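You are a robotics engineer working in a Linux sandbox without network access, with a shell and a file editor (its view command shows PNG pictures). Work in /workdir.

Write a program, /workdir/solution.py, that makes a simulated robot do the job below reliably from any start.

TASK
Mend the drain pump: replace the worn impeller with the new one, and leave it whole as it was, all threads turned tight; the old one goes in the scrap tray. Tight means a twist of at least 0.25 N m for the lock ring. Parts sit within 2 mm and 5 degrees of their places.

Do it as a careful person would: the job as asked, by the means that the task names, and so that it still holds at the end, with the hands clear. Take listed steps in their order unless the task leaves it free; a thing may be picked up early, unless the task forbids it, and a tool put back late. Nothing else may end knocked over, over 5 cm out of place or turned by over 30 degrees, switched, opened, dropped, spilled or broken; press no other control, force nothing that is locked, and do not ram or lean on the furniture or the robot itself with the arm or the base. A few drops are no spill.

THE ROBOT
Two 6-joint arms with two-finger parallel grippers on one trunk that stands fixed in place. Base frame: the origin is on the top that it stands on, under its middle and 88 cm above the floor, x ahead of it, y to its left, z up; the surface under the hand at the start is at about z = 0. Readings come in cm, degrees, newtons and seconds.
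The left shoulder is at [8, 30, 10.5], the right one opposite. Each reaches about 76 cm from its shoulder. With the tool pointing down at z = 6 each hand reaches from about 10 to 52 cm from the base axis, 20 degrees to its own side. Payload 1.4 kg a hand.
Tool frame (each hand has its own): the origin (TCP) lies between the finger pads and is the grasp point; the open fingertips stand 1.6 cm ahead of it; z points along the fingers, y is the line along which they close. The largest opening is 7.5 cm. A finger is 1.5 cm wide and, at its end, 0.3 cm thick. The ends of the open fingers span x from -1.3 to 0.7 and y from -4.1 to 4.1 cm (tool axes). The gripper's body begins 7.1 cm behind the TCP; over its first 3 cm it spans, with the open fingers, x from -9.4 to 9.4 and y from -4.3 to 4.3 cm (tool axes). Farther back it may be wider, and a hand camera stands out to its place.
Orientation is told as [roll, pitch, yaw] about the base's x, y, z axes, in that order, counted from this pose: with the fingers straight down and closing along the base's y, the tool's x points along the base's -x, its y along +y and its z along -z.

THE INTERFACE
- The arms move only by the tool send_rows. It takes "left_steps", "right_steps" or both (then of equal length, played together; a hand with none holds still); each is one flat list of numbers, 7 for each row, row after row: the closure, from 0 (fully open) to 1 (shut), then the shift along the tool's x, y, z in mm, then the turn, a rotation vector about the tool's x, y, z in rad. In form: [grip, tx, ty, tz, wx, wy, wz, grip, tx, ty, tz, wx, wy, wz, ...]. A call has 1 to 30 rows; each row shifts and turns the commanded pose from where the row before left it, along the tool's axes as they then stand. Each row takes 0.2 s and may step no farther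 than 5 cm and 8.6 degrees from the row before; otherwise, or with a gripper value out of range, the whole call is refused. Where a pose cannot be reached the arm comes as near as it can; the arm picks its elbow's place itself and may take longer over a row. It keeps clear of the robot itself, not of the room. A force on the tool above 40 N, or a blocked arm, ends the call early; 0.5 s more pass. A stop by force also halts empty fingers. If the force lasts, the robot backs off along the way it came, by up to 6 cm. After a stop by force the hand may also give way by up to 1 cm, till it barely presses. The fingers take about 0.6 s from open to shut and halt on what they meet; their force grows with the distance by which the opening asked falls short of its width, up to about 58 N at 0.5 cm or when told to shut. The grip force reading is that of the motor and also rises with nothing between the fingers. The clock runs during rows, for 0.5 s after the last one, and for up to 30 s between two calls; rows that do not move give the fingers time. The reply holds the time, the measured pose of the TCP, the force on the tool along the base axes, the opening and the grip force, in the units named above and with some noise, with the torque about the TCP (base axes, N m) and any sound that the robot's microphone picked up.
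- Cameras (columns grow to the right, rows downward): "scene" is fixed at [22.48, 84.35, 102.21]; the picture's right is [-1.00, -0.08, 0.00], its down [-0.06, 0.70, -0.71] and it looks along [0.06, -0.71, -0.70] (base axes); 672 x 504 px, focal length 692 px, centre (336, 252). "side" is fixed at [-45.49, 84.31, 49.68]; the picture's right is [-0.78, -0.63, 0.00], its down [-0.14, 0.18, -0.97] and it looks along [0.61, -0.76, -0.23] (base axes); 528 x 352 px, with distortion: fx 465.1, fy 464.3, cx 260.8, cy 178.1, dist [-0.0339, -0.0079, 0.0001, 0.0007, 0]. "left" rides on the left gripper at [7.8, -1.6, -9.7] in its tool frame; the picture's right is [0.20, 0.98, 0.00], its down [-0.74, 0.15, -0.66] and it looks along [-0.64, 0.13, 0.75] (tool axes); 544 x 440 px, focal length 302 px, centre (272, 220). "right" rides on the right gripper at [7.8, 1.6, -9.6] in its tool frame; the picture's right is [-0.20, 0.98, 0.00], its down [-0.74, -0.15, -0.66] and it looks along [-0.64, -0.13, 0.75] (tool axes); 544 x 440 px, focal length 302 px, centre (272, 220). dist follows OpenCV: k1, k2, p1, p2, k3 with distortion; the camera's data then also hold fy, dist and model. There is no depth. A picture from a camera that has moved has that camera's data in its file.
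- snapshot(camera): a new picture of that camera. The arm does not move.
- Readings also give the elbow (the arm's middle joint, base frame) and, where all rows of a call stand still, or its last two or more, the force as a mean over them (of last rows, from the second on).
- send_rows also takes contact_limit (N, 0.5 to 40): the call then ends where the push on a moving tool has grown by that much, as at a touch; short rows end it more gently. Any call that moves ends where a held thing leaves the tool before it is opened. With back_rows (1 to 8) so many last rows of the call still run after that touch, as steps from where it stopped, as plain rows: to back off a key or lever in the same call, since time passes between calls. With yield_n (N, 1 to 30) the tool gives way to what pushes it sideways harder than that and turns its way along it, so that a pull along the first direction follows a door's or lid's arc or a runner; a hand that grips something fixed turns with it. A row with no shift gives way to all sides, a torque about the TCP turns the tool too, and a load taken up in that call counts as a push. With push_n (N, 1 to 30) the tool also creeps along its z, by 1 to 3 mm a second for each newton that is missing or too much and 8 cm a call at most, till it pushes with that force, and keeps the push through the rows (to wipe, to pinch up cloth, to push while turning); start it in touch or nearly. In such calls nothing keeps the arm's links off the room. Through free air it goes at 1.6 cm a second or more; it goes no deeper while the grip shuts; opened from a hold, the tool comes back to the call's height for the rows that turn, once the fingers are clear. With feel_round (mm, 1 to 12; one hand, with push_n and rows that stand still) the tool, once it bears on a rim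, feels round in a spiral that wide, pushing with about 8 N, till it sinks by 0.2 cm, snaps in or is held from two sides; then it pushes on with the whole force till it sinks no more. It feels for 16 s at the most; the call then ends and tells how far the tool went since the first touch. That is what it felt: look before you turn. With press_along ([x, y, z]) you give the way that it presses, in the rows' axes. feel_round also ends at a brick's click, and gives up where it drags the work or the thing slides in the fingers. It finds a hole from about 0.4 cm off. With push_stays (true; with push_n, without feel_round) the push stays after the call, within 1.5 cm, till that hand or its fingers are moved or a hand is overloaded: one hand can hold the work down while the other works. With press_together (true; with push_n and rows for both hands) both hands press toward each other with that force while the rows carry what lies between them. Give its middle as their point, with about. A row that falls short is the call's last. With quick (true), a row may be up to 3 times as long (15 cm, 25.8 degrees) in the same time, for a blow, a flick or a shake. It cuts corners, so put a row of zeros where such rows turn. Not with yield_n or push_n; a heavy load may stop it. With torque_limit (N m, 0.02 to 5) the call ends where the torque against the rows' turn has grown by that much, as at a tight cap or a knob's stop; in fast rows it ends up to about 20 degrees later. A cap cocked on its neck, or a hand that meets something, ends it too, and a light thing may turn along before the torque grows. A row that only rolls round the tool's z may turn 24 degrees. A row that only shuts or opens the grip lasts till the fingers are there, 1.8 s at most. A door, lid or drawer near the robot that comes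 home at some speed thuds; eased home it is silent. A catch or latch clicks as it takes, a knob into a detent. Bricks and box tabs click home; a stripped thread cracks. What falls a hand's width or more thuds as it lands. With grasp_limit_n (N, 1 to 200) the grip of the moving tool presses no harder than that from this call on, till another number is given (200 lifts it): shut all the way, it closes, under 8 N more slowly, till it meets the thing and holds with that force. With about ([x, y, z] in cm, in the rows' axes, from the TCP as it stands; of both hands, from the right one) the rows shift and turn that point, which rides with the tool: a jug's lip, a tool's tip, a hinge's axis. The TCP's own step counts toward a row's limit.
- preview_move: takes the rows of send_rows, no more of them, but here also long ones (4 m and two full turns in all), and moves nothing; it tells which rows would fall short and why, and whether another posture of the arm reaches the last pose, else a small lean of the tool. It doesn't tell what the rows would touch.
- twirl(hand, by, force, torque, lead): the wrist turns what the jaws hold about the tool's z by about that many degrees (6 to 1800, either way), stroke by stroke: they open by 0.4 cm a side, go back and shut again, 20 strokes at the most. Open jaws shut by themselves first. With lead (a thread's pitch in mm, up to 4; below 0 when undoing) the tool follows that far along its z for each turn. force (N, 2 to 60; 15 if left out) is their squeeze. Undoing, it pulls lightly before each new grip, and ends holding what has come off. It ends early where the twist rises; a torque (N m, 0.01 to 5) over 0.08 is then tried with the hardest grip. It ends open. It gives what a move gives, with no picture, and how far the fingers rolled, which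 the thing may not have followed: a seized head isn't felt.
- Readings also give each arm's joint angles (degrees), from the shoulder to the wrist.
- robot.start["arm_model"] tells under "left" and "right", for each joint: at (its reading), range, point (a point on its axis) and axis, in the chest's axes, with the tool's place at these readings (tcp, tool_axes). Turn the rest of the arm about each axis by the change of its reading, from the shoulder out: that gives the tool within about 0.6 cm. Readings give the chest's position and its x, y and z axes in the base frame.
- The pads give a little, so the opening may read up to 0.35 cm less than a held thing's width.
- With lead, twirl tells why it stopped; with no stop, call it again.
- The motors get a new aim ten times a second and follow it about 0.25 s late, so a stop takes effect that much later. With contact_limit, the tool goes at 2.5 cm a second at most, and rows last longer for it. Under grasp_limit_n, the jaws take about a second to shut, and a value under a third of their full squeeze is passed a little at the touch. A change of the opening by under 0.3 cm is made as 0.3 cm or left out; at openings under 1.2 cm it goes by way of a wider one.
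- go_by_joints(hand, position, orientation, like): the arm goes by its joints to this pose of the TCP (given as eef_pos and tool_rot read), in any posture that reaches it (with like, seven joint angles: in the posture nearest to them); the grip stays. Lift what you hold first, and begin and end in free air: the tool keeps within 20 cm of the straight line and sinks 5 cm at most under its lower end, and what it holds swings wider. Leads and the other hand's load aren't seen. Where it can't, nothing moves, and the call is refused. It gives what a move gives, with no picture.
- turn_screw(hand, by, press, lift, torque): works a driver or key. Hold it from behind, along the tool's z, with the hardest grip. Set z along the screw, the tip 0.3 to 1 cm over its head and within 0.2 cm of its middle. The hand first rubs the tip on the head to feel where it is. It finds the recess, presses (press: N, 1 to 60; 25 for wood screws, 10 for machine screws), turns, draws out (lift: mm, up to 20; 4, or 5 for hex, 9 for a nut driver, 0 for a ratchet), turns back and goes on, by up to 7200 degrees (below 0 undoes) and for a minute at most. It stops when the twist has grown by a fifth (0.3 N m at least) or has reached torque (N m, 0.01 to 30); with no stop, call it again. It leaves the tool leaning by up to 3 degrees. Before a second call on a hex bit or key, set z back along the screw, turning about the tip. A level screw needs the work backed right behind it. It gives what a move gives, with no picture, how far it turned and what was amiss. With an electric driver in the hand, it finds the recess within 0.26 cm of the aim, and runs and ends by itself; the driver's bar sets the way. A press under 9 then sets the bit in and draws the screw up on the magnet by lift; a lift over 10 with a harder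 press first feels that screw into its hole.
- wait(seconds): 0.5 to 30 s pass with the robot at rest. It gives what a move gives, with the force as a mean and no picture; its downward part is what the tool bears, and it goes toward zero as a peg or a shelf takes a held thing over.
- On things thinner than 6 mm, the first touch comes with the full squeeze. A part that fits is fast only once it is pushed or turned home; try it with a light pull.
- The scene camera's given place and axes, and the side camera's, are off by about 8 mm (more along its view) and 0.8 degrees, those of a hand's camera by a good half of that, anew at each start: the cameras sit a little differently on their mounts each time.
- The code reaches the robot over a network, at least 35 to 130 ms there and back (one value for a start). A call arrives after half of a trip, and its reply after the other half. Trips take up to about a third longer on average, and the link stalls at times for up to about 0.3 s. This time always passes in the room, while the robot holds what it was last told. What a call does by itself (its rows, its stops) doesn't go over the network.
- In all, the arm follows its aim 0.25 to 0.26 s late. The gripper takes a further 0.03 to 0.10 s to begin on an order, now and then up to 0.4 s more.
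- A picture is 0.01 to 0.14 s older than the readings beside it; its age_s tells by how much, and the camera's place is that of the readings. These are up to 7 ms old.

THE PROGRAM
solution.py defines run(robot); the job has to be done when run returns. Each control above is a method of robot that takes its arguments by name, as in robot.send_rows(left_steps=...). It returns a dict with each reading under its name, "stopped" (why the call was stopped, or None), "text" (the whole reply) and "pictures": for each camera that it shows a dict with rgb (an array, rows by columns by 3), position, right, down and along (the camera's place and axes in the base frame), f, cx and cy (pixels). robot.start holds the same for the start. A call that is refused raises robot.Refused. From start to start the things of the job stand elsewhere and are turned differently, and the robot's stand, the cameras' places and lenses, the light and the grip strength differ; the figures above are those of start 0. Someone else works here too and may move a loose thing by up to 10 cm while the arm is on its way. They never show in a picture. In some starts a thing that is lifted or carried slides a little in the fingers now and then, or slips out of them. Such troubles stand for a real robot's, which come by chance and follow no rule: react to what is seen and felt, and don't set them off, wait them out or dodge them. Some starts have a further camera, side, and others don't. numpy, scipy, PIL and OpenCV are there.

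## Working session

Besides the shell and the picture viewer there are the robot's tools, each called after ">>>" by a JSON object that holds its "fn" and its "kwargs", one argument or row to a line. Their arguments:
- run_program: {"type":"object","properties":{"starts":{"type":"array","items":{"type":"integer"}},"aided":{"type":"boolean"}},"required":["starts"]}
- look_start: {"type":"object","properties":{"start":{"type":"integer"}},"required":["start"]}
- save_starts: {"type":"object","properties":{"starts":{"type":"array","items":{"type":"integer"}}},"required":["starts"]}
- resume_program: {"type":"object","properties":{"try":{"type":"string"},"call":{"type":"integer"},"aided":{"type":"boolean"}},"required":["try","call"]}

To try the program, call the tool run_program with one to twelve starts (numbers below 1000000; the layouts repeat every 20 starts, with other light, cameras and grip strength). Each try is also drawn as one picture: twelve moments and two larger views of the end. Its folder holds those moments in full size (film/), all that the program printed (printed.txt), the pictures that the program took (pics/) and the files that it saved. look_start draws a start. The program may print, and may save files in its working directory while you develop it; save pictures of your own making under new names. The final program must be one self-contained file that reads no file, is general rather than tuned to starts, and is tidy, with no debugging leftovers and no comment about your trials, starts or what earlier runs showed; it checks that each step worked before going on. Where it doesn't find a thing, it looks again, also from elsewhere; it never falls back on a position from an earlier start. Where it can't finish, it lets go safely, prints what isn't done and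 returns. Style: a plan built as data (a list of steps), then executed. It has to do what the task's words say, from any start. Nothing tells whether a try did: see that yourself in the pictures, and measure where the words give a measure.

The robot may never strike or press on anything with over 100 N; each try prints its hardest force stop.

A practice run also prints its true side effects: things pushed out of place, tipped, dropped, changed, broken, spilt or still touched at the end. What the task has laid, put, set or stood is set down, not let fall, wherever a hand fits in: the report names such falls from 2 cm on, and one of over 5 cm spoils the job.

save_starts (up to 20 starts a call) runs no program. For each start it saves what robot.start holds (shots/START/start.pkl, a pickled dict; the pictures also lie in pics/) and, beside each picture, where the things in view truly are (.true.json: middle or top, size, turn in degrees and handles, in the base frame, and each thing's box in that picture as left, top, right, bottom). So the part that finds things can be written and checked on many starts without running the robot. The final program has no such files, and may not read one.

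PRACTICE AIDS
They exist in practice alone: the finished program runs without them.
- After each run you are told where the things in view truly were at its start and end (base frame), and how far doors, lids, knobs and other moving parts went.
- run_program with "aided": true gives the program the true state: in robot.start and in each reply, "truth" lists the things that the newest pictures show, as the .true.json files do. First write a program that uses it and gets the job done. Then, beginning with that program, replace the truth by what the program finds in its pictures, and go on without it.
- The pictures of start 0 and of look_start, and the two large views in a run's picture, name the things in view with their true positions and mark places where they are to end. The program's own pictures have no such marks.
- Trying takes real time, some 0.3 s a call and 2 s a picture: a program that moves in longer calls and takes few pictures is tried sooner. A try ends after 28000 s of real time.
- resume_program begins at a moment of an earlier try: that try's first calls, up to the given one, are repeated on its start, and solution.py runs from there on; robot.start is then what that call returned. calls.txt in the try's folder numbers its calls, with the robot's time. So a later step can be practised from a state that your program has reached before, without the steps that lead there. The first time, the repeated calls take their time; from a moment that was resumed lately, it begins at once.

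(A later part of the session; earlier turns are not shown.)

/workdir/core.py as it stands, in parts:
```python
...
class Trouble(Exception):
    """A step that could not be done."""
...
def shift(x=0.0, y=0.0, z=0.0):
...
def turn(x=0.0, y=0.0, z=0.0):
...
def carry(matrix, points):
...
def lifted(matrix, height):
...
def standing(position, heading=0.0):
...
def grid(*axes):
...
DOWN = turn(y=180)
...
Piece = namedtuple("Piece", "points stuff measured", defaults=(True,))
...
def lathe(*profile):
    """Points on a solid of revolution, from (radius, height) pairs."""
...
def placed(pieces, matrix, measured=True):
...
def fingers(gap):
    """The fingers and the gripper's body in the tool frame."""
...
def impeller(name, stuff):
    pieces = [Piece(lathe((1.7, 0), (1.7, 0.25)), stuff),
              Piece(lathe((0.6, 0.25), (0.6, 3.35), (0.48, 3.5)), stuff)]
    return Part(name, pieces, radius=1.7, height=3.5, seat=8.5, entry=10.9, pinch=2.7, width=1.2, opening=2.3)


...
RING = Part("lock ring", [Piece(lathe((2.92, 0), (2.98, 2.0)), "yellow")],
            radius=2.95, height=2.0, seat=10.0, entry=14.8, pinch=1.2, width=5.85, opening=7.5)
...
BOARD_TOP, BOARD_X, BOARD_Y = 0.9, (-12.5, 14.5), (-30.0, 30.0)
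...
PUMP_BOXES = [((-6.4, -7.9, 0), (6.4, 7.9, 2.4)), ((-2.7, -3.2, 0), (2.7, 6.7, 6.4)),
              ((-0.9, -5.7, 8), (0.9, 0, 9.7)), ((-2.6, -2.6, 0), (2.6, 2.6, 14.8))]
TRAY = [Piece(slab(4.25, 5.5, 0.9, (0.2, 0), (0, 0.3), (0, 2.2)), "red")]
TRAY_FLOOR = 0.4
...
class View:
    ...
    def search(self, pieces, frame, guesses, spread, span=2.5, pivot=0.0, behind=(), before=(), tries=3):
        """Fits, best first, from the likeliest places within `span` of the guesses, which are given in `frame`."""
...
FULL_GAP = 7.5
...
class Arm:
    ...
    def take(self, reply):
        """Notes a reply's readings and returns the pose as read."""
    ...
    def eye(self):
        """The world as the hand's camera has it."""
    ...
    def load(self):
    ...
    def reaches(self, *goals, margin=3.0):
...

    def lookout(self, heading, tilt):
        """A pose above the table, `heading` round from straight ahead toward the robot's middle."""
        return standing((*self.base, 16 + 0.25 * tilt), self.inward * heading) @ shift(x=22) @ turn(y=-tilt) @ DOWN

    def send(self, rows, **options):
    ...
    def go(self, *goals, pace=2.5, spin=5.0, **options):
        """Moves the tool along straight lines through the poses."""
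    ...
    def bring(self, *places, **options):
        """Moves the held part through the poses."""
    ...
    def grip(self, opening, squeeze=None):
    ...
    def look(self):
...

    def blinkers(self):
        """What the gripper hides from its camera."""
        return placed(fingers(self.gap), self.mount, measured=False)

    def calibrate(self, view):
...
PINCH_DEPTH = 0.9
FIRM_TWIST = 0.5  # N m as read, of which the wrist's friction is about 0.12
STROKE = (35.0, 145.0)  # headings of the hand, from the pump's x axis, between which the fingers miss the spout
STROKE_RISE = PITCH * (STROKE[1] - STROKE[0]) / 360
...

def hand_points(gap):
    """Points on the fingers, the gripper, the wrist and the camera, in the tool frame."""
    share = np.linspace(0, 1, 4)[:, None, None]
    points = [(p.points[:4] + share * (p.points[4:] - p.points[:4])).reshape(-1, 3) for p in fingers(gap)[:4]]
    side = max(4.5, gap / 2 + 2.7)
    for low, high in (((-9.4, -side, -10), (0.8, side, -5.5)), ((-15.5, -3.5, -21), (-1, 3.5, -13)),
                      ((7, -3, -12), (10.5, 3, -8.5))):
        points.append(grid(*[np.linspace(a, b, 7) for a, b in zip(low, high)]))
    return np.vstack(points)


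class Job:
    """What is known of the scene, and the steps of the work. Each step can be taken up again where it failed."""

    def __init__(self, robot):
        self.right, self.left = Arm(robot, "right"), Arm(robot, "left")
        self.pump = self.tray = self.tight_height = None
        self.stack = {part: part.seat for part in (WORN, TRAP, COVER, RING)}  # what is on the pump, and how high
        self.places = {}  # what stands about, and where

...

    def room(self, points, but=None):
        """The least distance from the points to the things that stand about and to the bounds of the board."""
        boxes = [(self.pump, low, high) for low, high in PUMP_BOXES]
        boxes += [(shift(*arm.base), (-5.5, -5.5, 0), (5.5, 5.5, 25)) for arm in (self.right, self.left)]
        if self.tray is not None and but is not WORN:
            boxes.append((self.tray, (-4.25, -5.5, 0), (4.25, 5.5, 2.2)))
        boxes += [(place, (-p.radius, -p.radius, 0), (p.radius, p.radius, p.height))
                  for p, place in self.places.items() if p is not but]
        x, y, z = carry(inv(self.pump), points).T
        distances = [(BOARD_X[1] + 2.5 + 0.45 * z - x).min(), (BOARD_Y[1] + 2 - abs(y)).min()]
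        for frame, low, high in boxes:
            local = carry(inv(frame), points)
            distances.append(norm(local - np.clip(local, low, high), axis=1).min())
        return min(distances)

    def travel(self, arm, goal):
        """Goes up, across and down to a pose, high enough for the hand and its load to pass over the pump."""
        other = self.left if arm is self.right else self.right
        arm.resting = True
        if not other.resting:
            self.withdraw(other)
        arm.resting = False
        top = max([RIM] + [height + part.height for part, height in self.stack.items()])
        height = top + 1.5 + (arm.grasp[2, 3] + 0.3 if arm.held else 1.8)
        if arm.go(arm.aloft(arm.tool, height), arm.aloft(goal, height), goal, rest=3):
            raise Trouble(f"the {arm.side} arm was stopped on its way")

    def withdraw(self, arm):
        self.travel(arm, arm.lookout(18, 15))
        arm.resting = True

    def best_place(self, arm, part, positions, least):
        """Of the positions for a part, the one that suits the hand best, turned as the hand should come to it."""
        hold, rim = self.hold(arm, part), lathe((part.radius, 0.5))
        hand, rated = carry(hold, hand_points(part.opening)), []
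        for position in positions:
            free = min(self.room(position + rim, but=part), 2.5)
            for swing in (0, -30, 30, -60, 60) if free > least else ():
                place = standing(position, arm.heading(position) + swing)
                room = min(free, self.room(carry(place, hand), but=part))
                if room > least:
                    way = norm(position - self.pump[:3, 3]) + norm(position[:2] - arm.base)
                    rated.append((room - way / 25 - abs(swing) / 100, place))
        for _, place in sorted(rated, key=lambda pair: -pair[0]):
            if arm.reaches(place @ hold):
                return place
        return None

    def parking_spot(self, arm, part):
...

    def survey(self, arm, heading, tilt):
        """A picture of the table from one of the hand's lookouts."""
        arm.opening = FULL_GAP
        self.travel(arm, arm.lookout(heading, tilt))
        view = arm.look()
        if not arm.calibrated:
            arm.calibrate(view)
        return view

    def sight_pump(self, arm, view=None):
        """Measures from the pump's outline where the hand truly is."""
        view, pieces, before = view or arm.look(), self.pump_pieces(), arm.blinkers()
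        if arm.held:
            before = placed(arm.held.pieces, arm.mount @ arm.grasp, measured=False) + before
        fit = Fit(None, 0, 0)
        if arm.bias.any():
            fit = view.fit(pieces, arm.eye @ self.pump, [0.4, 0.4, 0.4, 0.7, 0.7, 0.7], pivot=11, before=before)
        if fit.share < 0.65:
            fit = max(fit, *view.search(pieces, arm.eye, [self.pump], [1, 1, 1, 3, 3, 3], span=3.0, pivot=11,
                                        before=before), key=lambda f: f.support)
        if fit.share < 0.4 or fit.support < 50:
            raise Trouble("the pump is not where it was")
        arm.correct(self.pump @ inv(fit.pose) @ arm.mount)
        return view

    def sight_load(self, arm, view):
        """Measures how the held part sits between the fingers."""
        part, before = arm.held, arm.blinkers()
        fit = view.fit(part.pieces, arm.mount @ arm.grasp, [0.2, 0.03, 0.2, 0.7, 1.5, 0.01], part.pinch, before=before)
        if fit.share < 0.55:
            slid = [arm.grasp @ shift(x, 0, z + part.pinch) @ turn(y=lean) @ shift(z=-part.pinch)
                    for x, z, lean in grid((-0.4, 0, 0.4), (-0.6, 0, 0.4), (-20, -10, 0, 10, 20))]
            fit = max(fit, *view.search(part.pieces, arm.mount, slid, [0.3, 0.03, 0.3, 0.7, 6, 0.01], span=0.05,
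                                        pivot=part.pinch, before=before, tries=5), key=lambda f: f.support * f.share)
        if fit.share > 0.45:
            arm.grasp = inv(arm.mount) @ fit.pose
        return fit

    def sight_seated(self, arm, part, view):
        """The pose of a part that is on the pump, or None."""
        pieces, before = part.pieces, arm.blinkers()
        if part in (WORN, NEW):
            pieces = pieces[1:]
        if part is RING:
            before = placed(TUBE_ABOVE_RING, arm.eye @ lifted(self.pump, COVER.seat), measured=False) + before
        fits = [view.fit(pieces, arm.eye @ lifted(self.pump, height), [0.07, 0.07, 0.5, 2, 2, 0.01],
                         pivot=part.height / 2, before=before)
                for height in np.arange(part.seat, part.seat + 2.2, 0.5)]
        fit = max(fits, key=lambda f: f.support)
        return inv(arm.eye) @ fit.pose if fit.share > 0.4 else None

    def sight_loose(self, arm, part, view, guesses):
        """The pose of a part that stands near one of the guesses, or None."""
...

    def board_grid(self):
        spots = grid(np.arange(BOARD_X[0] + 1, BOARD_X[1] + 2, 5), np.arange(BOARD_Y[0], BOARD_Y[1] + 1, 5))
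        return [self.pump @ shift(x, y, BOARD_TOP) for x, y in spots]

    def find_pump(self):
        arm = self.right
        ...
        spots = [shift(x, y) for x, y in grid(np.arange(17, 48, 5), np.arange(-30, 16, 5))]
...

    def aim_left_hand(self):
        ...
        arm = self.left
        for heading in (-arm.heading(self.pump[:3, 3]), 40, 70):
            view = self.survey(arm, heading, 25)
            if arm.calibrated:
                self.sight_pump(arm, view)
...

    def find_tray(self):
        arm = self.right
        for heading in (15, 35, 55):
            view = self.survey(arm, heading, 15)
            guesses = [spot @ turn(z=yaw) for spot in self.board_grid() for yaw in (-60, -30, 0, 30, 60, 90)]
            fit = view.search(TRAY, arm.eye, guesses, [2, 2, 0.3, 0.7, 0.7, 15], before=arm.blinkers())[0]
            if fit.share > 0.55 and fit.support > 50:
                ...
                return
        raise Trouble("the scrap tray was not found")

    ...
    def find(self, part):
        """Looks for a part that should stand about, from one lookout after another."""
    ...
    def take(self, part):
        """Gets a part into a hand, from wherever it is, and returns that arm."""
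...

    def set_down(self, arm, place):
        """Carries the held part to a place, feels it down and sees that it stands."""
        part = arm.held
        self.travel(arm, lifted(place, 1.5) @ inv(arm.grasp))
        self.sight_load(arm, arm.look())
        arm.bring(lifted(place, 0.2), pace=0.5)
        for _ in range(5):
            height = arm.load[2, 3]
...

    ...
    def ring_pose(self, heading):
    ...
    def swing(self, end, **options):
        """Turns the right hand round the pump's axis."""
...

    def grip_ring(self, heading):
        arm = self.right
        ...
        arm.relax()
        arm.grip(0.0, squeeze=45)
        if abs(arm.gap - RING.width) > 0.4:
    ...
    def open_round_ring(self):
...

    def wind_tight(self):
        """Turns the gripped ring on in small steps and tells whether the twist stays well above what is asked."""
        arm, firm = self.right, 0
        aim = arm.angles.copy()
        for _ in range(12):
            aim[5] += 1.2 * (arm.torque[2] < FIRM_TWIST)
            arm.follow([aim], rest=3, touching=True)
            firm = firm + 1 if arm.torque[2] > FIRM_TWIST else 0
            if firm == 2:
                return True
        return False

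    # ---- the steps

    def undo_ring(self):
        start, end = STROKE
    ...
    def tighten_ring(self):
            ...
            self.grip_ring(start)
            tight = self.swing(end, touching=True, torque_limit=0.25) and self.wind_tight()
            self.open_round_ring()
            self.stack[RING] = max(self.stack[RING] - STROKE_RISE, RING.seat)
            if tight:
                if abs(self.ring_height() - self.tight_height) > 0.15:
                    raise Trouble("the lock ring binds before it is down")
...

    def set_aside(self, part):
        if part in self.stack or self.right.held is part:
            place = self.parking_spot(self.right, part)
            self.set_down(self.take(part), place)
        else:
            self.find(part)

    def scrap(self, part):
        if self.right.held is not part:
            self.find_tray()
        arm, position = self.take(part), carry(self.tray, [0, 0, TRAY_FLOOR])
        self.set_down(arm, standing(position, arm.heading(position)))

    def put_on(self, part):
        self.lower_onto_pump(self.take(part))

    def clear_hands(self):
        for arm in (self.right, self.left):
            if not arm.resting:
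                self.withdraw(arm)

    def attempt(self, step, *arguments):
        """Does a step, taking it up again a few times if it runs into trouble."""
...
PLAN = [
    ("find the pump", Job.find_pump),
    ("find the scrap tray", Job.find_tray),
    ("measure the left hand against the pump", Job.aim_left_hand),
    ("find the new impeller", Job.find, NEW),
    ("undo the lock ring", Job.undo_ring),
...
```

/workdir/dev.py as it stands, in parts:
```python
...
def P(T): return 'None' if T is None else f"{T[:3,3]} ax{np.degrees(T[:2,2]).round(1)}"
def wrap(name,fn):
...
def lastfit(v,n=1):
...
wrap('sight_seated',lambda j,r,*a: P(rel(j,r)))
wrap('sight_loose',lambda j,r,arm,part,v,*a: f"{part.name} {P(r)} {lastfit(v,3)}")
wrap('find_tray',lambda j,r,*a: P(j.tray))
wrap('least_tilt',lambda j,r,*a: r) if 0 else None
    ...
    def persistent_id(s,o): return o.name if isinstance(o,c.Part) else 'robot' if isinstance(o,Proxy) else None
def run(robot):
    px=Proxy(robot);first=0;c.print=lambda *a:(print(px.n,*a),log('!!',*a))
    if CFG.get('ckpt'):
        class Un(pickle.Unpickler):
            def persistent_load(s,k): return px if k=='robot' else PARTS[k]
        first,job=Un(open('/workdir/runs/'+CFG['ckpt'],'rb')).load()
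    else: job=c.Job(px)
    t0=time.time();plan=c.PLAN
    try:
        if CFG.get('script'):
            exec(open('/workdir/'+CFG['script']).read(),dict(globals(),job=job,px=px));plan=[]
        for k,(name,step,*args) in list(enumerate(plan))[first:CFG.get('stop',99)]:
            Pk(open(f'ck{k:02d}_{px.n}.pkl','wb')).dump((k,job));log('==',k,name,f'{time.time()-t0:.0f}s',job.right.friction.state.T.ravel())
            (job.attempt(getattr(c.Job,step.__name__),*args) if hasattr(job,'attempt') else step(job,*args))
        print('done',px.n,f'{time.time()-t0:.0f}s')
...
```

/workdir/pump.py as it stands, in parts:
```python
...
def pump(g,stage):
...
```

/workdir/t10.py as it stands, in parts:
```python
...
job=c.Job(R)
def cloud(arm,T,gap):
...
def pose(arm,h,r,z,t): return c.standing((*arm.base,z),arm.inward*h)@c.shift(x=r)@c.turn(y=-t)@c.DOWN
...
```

```bash
cd /workdir; cat >> t10.py <<'E'
print()
def where(a,b):
    D=cdist(a[0],b[0])-a[1][:,None]-b[1];i,j=np.unravel_index(D.argmin(),D.shape);return D.min().round(1),a[0][i],a[1][i],b[0][j]
for h,r,z,t in((8,20,20,15),(8,19,14,10),(8,20,12,10),(5,20,14,10),(5,19,12,0),(5,20,16,15),(0,20,16,15),(8,22,14,25)):
    T=pose(job.right,h,r,z,t)
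    for gap in(7.5,1):
        a=cloud(job.right,T,gap)
        print((h,r,z,t),gap,job.right.reaches(T),a[2],*min((where(a,w) for w in work),key=lambda x:x[0]),'cam',c.carry(T,[[9,0,-10]])[0])
E
python3 t10.py | tail -16
```

```text
(8, 20, 20, 15) 7.5 True [  8.  -16.9 100.7  81.2  90.    0. ] 1.8 [ 32.3 -19.8  28.5] 0.0 [ 33.2 -18.2  28.7] cam [ 14.6 -28.8  27.3]
(8, 20, 20, 15) 1 True [  8.  -16.9 100.7  81.2  90.    0. ] 2.6 [ 32.4 -21.7  29.2] 0.0 [ 34.4 -20.1  29.6] cam [ 14.6 -28.8  27.3]
(8, 19, 14, 10) 7.5 True [  8.  -17.4 114.9  72.5  90.    0. ] 1.9 [ 32.1 -19.8  21. ] 0.0 [ 31.8 -18.   20.4] cam [ 14.3 -28.8  22.3]
(8, 19, 14, 10) 1 True [  8.  -17.4 114.9  72.5  90.    0. ] 2.4 [ 34.9 -22.4  29.1] 0.0 [ 34.4 -20.1  29.6] cam [ 14.3 -28.8  22.3]
(8, 20, 12, 10) 7.5 True [  8.  -15.5 118.1  67.4  90.    0. ] 2.0 [ 32.9 -19.7  20.5] 0.0 [ 31.8 -18.   20.4] cam [ 15.3 -28.7  20.3]
(8, 20, 12, 10) 1 True [  8.  -15.5 118.1  67.4  90.    0. ] 2.3 [ 34.7 -22.4  33.6] 0.0 [ 34.4 -20.1  34. ] cam [ 15.3 -28.7  20.3]
(5, 20, 14, 10) 7.5 True [  5.  -15.2 113.4  71.9  90.    0. ] 3.2 [ 32.  -21.3  20.8] 0.0 [ 31.8 -18.   20.4] cam [ 15.4 -29.2  22.3]
(5, 20, 14, 10) 1 True [  5.  -15.2 113.4  71.9  90.    0. ] 3.9 [ 35.3 -23.9  34.3] 0.0 [ 34.4 -20.1  34. ] cam [ 15.4 -29.2  22.3]
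(5, 19, 12, 0) 7.5 True [  5.   -8.3 113.4  74.9  90.    0. ] 3.2 [ 32.  -21.2  20.5] 0.0 [ 31.8 -18.   20.4] cam [ 16.  -29.1  22. ]
(5, 19, 12, 0) 1 True [  5.   -8.3 113.4  74.9  90.    0. ] 3.9 [ 35.2 -23.9  29. ] 0.0 [ 34.4 -20.1  29.6] cam [ 16.  -29.1  22. ]
(5, 20, 16, 15) 7.5 True [  5.  -19.2 111.7  72.6  90.    0. ] 3.2 [ 31.8 -21.3  28.1] 0.0 [ 34.4 -20.1  29.6] cam [ 14.7 -29.2  23.3]
(5, 20, 16, 15) 1 True [  5.  -19.2 111.7  72.6  90.    0. ] 3.9 [ 34.5 -24.   33.2] 0.0 [ 34.4 -20.1  34. ] cam [ 14.7 -29.2  23.3]
(0, 20, 16, 15) 7.5 True [  0.  -19.2 111.7  72.6  90.    0. ] 4.2 [ 32.5 -23.6  28.1] 0.0 [ 34.4 -20.1  29.6] cam [ 14.7 -30.   23.3]
(0, 20, 16, 15) 1 True [  0.  -19.2 111.7  72.6  90.    0. ] 5.9 [ 32.5 -25.5  28.1] 0.0 [ 34.4 -20.1  29.6] cam [ 14.7 -30.   23.3]
(8, 22, 14, 25) 7.5 True [  8.  -25.1 121.4  58.6  90.    0. ] 1.8 [ 32.1 -19.8  25. ] 0.0 [ 31.8 -18.   24.8] cam [ 15.5 -28.7  19.3]
(8, 22, 14, 25) 1 True [  8.  -25.1 121.4  58.6  90.    0. ] 2.4 [ 35.2 -22.4  33.5] 0.0 [ 34.4 -20.1  34. ] cam [ 15.5 -28.7  19.3]
```

```bash
cd /workdir; grep -l -E "left the tool|slipped|thud" runs/*/log.txt runs/*/printed.txt 2>/dev/null; for f in $(grep -l -E "left the tool|thud" runs/*/log.txt); do echo $f; grep -B6 -A3 -E "left the tool|thud" $f | sed -E 's/, / /g' | cut -c1-260 | head -24; done
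```

```text
runs/014_start3/log.txt
runs/004_start2/printed.txt
runs/014_start3/printed.txt
runs/014_start3/log.txt
       sight_pump sup213 sh0.92 off[-1.15  0.54  0.15] bias[-0.73  2.84 -1.49] tcp[-0.76 -0.42 12.68]
#126 t213 r lift_off/close_on/go n3 p[31.32 -5.93 12.56] F[-3.7 -2.6 3.1] T[-0.01 0.12 0.05] g2.43/0.3  
#127 t215 r grip n3 p[32.28 -5.29 11.9] F[-1.9 -1.4 0.1] T[-0.04 0.03 0.03] g1.21/19.5  
#128 snap right 
       sight_load sup8 sh0.20 grasp[ 1.01 -0.03  3.4 ] pitch-11.5 at[ 0.  -0.   8.5] ax[0. 0.]
#129 t218 r lift_off/move_load/go n9 p[32.32 -5.25 14.28] F[-1.1 -0.3 -1.6] T[0.02 -0.02 -0.02] g1.19/19.2 W[32.0 -5.0 12.4]y-91t2 ['heard: pop']
#130 t220 r set_down/move_load/go n15 p[38.36 -20.37 13.77] F[2.0 -0.1 1.5] T[0.07 -0.01 -0.01] g0.0/14.2 R[22.5 -18.5 1.9]y-57t0 W[21.1 -11.1 2.0]y17t110 ['stopped in row 7 (right hand): the held thing left the tool; the commanded pose is now the measured one
Traceback (most recent call last):
  File "/workdir/dev.py" line 76 in run
    (job.attempt(getattr(c.Job,step.__name__),*args) if hasattr(job,'attempt') else step(job,*args))
```

```bash
cd /workdir; grep -E "left the tool|thud" runs/014_start3/log.txt | cut -c200-600; grep -B12 -A8 -E "left the tool|thud" runs/004_start2/printed.txt | cut -c1-300 | head -50
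```

```text
he held thing left the tool; the commanded pose is now the measured one']
    lock ring ([31.9, -5.0, 11.1], 19.0, 0)
grip       t=33.9 cmd[32.  -5.  11.3][  0.     0.   -46.12] got[34.75, -7.35, 10.65][-0.1, -7.6, -47.6] F[6.4, -4.3, 0.7] T[0.02, 0.02, 0.05] gap0.0 gf23.7 stop=None pics=[]
roll       t=35.5 cmd[32.   -5.   11.37][ 0.    0.   43.88] got[35.27, -5.92, 11.36][-6.3, -5.6, 38.3] F[3.1, -4.5, -2.2] T[-0.07, -0.02, 0.02] gap0.0 gf23.8 stop=None pics=[]
   TEXT []
    lock ring ([31.9, -5.0, 11.1], 28.0, 0)
roll       t=37.0 cmd[32.   -5.   11.45][  0.     0.   133.88] got[34.84, -3.6, 11.51][-6.6, 1.8, 129.0] F[7.5, 5.3, 1.3] T[-0.1, -0.01, -0.07] gap0.0 gf23.6 stop=None pics=[]
   TEXT []
    lock ring ([31.9, -5.0, 11.1], 57.0, 0)
    lock ring ([31.9, -5.0, 11.1], 58.0, 0)
grip       t=38.4 cmd[32.   -5.   11.45][  0.     0.   133.88] got[37.2, -0.48, 12.95][-15.6, 1.1, 135.3] F[10.8, 7.8, 3.6] T[-0.22, 0.26, 0.09] gap7.38 gf0.0 stop=None pics=[]
roll       t=40.8 cmd[32.   -5.   11.45][  0.     0.   -46.12] got[35.25, -6.06, 10.96][3.1, -6.8, -40.9] F[10.2, -2.0, 2.7] T[-0.06, -0.07, 0.36] gap7.46 gf0.0 stop=None pics=[]
    lock ring ([31.9, -5.0, 11.2], 133.0, 0)
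grip       t=43.3 cmd[32.   -5.   11.45][  0.     0.   -46.12] got[35.06, -7.28, 10.72][0.6, -7.8, -47.8] F[0.5, -0.4, 0.5] T[0.04, 0.01, -0.02] gap0.0 gf6.0 stop=stopped in row 1 (right hand): the held thing left the tool; the commanded pose is now the measured one pics=[]
roll       t=44.9 cmd[32.   -5.   11.52][ 0.    0.   43.88] got[35.32, -6.86, 11.14][-7.7, -3.8, 37.3] F[-2.7, -2.2, -0.3] T[-0.01, 0.02, -0.05] gap0.0 gf6.6 stop=None pics=[]
   TEXT []
    lock ring ([31.9, -5.0, 11.2], 142.0, 0)
roll       t=46.4 cmd[32.  -5.  11.6][  0.     0.   133.88] got[37.23, -6.05, 11.23][-7.0, 8.1, 125.7] F[6.6, 5.0, 2.2] T[-0.07, 0.14, -0.23] gap0.0 gf6.8 stop=None pics=[]
   TEXT []
    lock ring ([31.9, -5.0, 11.2], 142.0, 0)
    lock ring ([31.9, -5.0, 11.2], 142.0, 0)
grip       t=47.6 cmd[32.  -5.  11.6][  0.     0.   133.88] got[39.94, -3.3, 12.56][-16.3, 8.1, 129.6] F[9.2, 5.7, 2.2] T[-0.08, 0.19, -0.39] gap7.38 gf0.1 stop=None pics=[]
```

```bash
cd /workdir; cp core.py core_v2.py; python3 - <<'E'
s=open('core.py').read()
def rep(a,b,n=1):
    global s
    assert s.count(a)==n,(a,s.count(a))
    s=s.replace(a,b)
rep('''              Piece(lathe((0.6, 0.25), (0.6, 3.35), (0.48, 3.5)), stuff)]''',
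'''              Piece(lathe((0.6, 0.25), (0.6, 2.4)), stuff),
              Piece(lathe((0.6, 2.4), (0.6, 3.35), (0.48, 3.5)), stuff)]''')
rep('''            pieces = pieces[1:]
''','''            pieces = placed(pieces[:2], np.eye(4), measured=False) + pieces[2:]
''')
rep('''    def lookout(self, heading, tilt):
        """A pose above the table, `heading` round from straight ahead toward the robot's middle."""
        return standing((*self.base, 16 + 0.25 * tilt), self.inward * heading) @ shift(x=22) @ turn(y=-tilt) @ DOWN
''','''    def lookout(self, heading, tilt, reach=22.0):
        """A pose above the table, `heading` round from straight ahead toward the robot's middle."""
        return standing((*self.base, 16 + 0.25 * tilt), self.inward * heading) @ shift(reach) @ turn(y=-tilt) @ DOWN
''')
rep('''FIRM_TWIST = 0.5  # N m as read, of which the wrist's friction is about 0.12
''','''FIRM_TWIST = 0.85  # N m as read; the joints' friction and the ring's rubbing on the cover take a part of it
RESTS = {"right": -20.0, "left": 35.0}  # how far to the left of the pump an idle hand waits
''')
rep('''    def room(self, points, but=None):
        """The least distance from the points to the things that stand about and to the bounds of the board."""
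        boxes = [(self.pump, low, high) for low, high in PUMP_BOXES]
        boxes += [(shift(*arm.base), (-5.5, -5.5, 0), (5.5, 5.5, 25)) for arm in (self.right, self.left)]
''','''    def other(self, arm):
        return self.left if arm is self.right else self.right

    def room(self, arm, points, but):
        """The least distance from the points to the other arm, the things about and the bounds of the board."""
        boxes = [(self.pump, low, high) for low, high in PUMP_BOXES]
        boxes += [(shift(*each.base), (-5.5, -5.5, 0), (5.5, 5.5, 25)) for each in (self.right, self.left)]
        boxes.append((self.pump @ shift(y=RESTS[self.other(arm).side]), (-40, -8, 12), (20, 8, 60)))
''')
rep('''        other = self.left if arm is self.right else self.right
        arm.resting = True
        if not other.resting:
            self.withdraw(other)
''','''        arm.resting = True
        if not self.other(arm).resting:
            self.withdraw(self.other(arm))
''')
rep('''        self.travel(arm, arm.lookout(18, 15))
        arm.resting = True
''','''        aside = arm.inward * (self.pump[1, 3] + RESTS[arm.side] - arm.base[1])
        self.travel(arm, arm.lookout(np.clip(math.degrees(aside / 20), 0, 25), 15, reach=20))
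        arm.resting = True
''')
rep("free = min(self.room(position + rim, but=part), 2.5)","free = min(self.room(arm, position + rim, but=part), 2.5)")
rep("room = min(free, self.room(carry(place, hand), but=part))","room = min(free, self.room(arm, carry(place, hand), but=part))")
rep('''    def survey(self, arm, heading, tilt):
        """A picture of the table from one of the hand's lookouts."""
        arm.opening = FULL_GAP
        self.travel(arm, arm.lookout(heading, tilt))
''','''    def survey(self, arm, *lookout):
        """A picture of the table from one of the hand's lookouts."""
        arm.opening = FULL_GAP
        self.travel(arm, arm.lookout(*lookout))
''')
rep('''            fit = max(fit, *view.search(pieces, arm.eye, [self.pump], [1, 1, 1, 3, 3, 3], span=3.0, pivot=11,
                                        before=before), key=lambda f: f.support)
''','''            near = [self.pump @ shift(x, y) for x, y in grid((-5, 0, 5), (-5, 0, 5))]
            fit = max(fit, *view.search(pieces, arm.eye, near, [1, 1, 1.5, 3, 3, 3], pivot=11, before=before),
                      key=lambda f: f.support)
''')
rep('''        for heading in (-arm.heading(self.pump[:3, 3]), 40, 70):
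            view = self.survey(arm, heading, 25)
''','''        for aside in (0, -12, 12):
            view = self.survey(arm, aside - arm.heading(self.pump[:3, 3]), 25, norm(self.pump[:2, 3] - arm.base) - 11)
''')
a=s.index("    def wind_tight(self):");b=s.index("    # ---- the steps")
s=s[:a]+'''    def wind_tight(self):
        """Turns the seated ring on in small steps and tells whether the twist has got well above what is asked."""
        arm, start = self.right, 115.0
        self.swing(start)
        self.sight_pump(arm)
        self.grip_ring(start, squeeze=200)
        for heading in np.arange(start - 4, start - 55, -2.5):
            arm.go(self.ring_pose(heading), rest=4, touching=True)
            if arm.torque[2] > FIRM_TWIST:
                break
        twist = arm.torque[2]
        self.open_round_ring()
        return twist > FIRM_TWIST

'''+s[b:]
rep("    def grip_ring(self, heading):","    def grip_ring(self, heading, squeeze=45):")
rep("arm.grip(0.0, squeeze=45)","arm.grip(0.0, squeeze)")
rep('''            tight = self.swing(end, touching=True, torque_limit=0.25) and self.wind_tight()
            self.open_round_ring()
            self.stack[RING] = max(self.stack[RING] - STROKE_RISE, RING.seat)
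            if tight:
''','''            seated = self.swing(end, touching=True, torque_limit=0.25)
            self.open_round_ring()
            self.stack[RING] = max(self.stack[RING] - STROKE_RISE, RING.seat)
            if seated and self.wind_tight():
''')
open('core.py','w').write(s)
E
python3 - <<'E'
import sys;sys.path.insert(0,'/workdir')
import pickle,numpy as np,core as c,time
np.set_printoptions(precision=1,suppress=True,linewidth=200)
class R: start=pickle.load(open('/workdir/shots/0/start.pkl','rb'))
for px,py in((32,-10),(32,-5),(27,-5)):
  for nx,ny in((0,14),(-3,22),(3,20)):
    job=c.Job(R);job.pump=c.standing((px,py,0),0);job.tray=c.standing((px+7,py-20,.9),0);job.places[c.NEW]=c.standing((px+nx,py+ny,.9))
    out=[];t=time.time()
    for part in(c.RING,c.COVER,c.TRAP):
        p=job.parking_spot(job.right,part);job.places[part]=p;out.append((p[:2,3]-[px,py],round(np.degrees(np.arctan2(p[1,0],p[0,0]))-job.right.heading(p[:3,3]))))
    pk=[job.best_place(job.right,part,[job.places[part][:3,3]],0.) is not None for part in(c.RING,c.COVER,c.TRAP)]
    print(px,py,out,pk,job.best_place(job.left,c.NEW,[job.places[c.NEW][:3,3]],0.) is not None,round(time.time()-t,1))
  print(job.left.reaches(job.left.lookout(-job.left.heading(job.pump[:3,3]),25,np.linalg.norm(job.pump[:2,3]-job.left.base)-11)),[job.right.reaches(job.right.lookout(h,15,20)) for h in(0,25)])
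E
```

```text
32 -10 [(array([ -5., -16.]), 0), (array([-9., 13.]), -30), (array([ -2., -23.]), 0)] [True, True, True] True 3.1
32 -10 [(array([ -5., -16.]), 0), (array([-9., 13.]), -30), (array([ -2., -23.]), 0)] [True, True, True] True 3.2
32 -10 [(array([ -5., -16.]), 0), (array([-9., 13.]), -30), (array([ -2., -23.]), 0)] [True, True, True] True 3.1
True [True, True]
32 -5 [(array([ -4., -17.]), 0), (array([ -9., -11.]), 0), (array([-8., 13.]), -30)] [True, True, True] True 3.4
32 -5 [(array([ -4., -17.]), 0), (array([ -9., -11.]), 0), (array([-7., 13.]), -30)] [True, True, True] True 3.4
32 -5 [(array([ -4., -17.]), 0), (array([ -9., -11.]), 0), (array([-7., 13.]), -30)] [True, True, True] True 3.3
True [True, True]
27 -5 [(array([ -7., -15.]), -60), (array([-8., 13.]), -30), (array([11., -9.]), 30)] [True, True, True] True 3.4
27 -5 [(array([ -7., -15.]), -60), (array([-7., 13.]), -30), (array([11., -9.]), 30)] [True, True, True] True 3.4
27 -5 [(array([ -7., -15.]), -60), (array([-7., 13.]), -30), (array([11., -9.]), 30)] [True, True, True] True 3.2
True [True, True]
```

```bash
cd /workdir; python3 - <<'E'
s=open('core.py').read()
def rep(a,b,n=1):
    global s
    assert s.count(a)==n,(a,s.count(a))
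    s=s.replace(a,b)
a=s.index("def hand_points(gap):");b=s.index("class Job:")
s=s[:a]+'''def hand_points(gap, swing):
    """Points on the fingers, gripper, camera and wrist motor in the tool frame, with the hand rolled by `swing`."""
    def box(low, high):
        return grid(*[np.linspace(a, b, 7) for a, b in zip(low, high)])

    share = np.linspace(0, 1, 4)[:, None, None]
    points = [(p.points[:4] + share * (p.points[4:] - p.points[:4])).reshape(-1, 3) for p in fingers(gap)[:4]]
    side = max(4.5, gap / 2 + 2.7)
    motor = carry(shift(-4.4) @ turn(z=swing), box((-11.1, -3.5, -21), (3.4, 3.5, -13)))
    return np.vstack([*points, box((-9.4, -side, -10), (0.8, side, -5.5)), box((7, -3, -12), (10.5, 3, -8.5)), motor])


'''+s[b:]
rep('''        hand, rated = carry(hold, hand_points(part.opening)), []
''','''        hands, rated = {swing: carry(hold, hand_points(part.opening, swing)) for swing in (0, -30, 30, -60, 60)}, []
''')
rep('''            for swing in (0, -30, 30, -60, 60) if free > least else ():
''','''            for swing, hand in hands.items() if free > least else ():
''')
rep('''    def blinkers(self):
        """What the gripper hides from its camera."""
        return placed(fingers(self.gap), self.mount, measured=False)
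''','''    def blinkers(self, load=True):
        """What the gripper and its load hide from the camera."""
        held = placed(self.held.pieces, self.grasp) if self.held and load else []
        return placed(held + fingers(self.gap), self.mount, measured=False)
''')
rep('''        if arm.held:
            before = placed(arm.held.pieces, arm.mount @ arm.grasp, measured=False) + before
''','')
rep("part, before = arm.held, arm.blinkers()","part, before = arm.held, arm.blinkers(load=False)")
rep('''        arm.opening = FULL_GAP
        self.travel(arm, arm.lookout(*lookout))
''','''        arm.opening = 0.0 if arm.held else FULL_GAP
        self.travel(arm, arm.lookout(*lookout))
''')
a=s.index("    def board_grid(self):");b=s.index("    def find_pump(self):")
s=s[:a]+'''    def sight_tray(self, arm, view, spots):
        """Tells whether the tray stands near one of the spots, and notes where."""
        guesses = [spot @ turn(z=yaw) for spot in spots for yaw in (-60, -30, 0, 30, 60, 90)]
        fit = view.search(TRAY, arm.eye, guesses, [2, 2, 0.3, 0.7, 0.7, 15], before=arm.blinkers())[0]
        if fit.share < 0.55 or fit.support < 50:
            return False
        self.tray = inv(arm.eye) @ fit.pose
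        return True

    def board_grid(self):
        spots = grid(np.arange(BOARD_X[0] + 1, BOARD_X[1] + 2, 5), np.arange(BOARD_Y[0], BOARD_Y[1] + 1, 5))
        return [self.pump @ shift(x, y, BOARD_TOP) for x, y in spots]

'''+s[b:]
a=s.index("        for heading in (15, 35, 55):");b=s.index('''        raise Trouble("the scrap tray was not found")''')
s=s[:a]+'''        for heading in (15, 35, 55):
            if self.sight_tray(arm, self.survey(arm, heading, 15), self.board_grid()):
                return
'''+s[b:]
rep('''    def set_down(self, arm, place):
        """Carries the held part to a place, feels it down and sees that it stands."""
        part = arm.held
        self.travel(arm, lifted(place, 1.5) @ inv(arm.grasp))
        self.sight_load(arm, arm.look())
        arm.bring(lifted(place, 0.2), pace=0.5)
''','''    def carry_over(self, arm, place):
        """Carries the held part to above a place, looks what is there now and tells whether the tray is."""
        self.travel(arm, lifted(place, 4.5) @ inv(arm.grasp))
        view, spots = arm.look(), [standing((*place[:2, 3] + step, BOARD_TOP)) for step in grid(*[(-5, 0, 5)] * 2)]
        self.sight_load(arm, view)
        for part in self.places:
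            seen = self.sight_loose(arm, part, view, spots)
            self.places[part] = self.places[part] if seen is None else seen
        return self.sight_tray(arm, view, spots)

    def set_down(self, arm, place):
        """Feels the held part down onto a place below it and sees that it stands."""
        part = arm.held
        arm.bring(lifted(place, 3.0), lifted(place, 0.4), pace=0.8)
''')
a=s.index("    def set_aside(self, part):");b=s.index("    def put_on(self, part):")
s=s[:a]+'''    def set_aside(self, part):
        if part not in self.stack and self.right.held is not part:
            return self.find(part)
        place, arm = self.parking_spot(self.right, part), self.take(part)
        self.carry_over(arm, place)
        if self.best_place(arm, part, [place[:3, 3]], least=0.0) is None:
            raise Trouble(f"something stands where the {part.name} was to go")
        self.set_down(arm, place)

    def scrap(self, part):
        def floor():
            position = carry(self.tray, [0, 0, TRAY_FLOOR])
            return standing(position, arm.heading(position))

        self.find_tray()
        arm = self.take(part)
        if not self.carry_over(arm, floor()):
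            raise Trouble("the scrap tray is not where it was")
        self.set_down(arm, floor())

'''+s[b:]
s+='''

def run(robot):
    job = Job(robot)
    for number, (name, step, *arguments) in enumerate(PLAN):
        print(name)
        try:
            job.attempt(step, *arguments)
        except (Trouble, robot.Refused):
            job.give_up()
            print("Not done: " + "; ".join(entry[0] for entry in PLAN[number:]))
            return
    print("The pump is mended.")
'''
open('core.py','w').write(s)
d=open('dev.py').read()
d=d.replace("wrap('find_tray',lambda j,r,*a: P(j.tray))","wrap('sight_tray',lambda j,r,arm,v,*a: f'{r} {P(j.tray)} {lastfit(v,3)}')")
d=d.replace("lambda j,r,arm,part,v,*a: f\"{part.name} {P(r)} {lastfit(v,3)}\")","lambda j,r,arm,part,v,*a: f\"{part.name} {P(r)} {lastfit(v,3)}\")")
open('dev.py','w').write(d)
E
echo '{}' > devcfg.json
python3 - <<'E'
import sys;sys.path.insert(0,'/workdir')
import pickle,numpy as np,core as c,time
np.set_printoptions(precision=1,suppress=True,linewidth=200)
class R: start=pickle.load(open('/workdir/shots/0/start.pkl','rb'))
for px,py in((32,-10),(32,-5),(27,-5)):
  for nx,ny in((0,14),(-3,22)):
    job=c.Job(R);job.pump=c.standing((px,py,0),0);job.tray=c.standing((px+7,py-20,.9),0);job.places[c.NEW]=c.standing((px+nx,py+ny,.9))
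    out=[];t=time.time()
    for part in(c.RING,c.COVER,c.TRAP):
        p=job.parking_spot(job.right,part);job.places[part]=p;out.append((p[:2,3]-[px,py],round(np.degrees(np.arctan2(p[1,0],p[0,0]))-job.right.heading(p[:3,3]))))
    pk=[job.best_place(job.right,part,[job.places[part][:3,3]],0.) is not None for part in(c.RING,c.COVER,c.TRAP)]
    print(px,py,out,pk,job.best_place(job.left,c.NEW,[job.places[c.NEW][:3,3]],0.) is not None,round(time.time()-t,1))
E
python3 -m pyflakes core.py 2>/dev/null
```

```text
32 -10 [(array([ -5., -16.]), 0), (array([-8., 12.]), 0), (array([ -2., -23.]), 0)] [True, True, True] True 3.4
32 -10 [(array([ -5., -16.]), 0), (array([-8., 12.]), 0), (array([ -2., -23.]), 0)] [True, True, True] True 3.4
32 -5 [(array([ -4., -17.]), 0), (array([ -9., -11.]), 0), (array([-9., 12.]), -30)] [True, True, True] True 3.4
32 -5 [(array([ -4., -17.]), 0), (array([ -9., -11.]), 0), (array([-9., 12.]), -30)] [True, True, True] True 3.5
27 -5 [(array([ -7., -15.]), -60), (array([ -1., -19.]), 0), (array([ 10., -10.]), 0)] [True, True, True] True 3.5
27 -5 [(array([ -7., -15.]), -60), (array([ -1., -19.]), 0), (array([ 10., -10.]), 0)] [True, True, True] True 3.4
```

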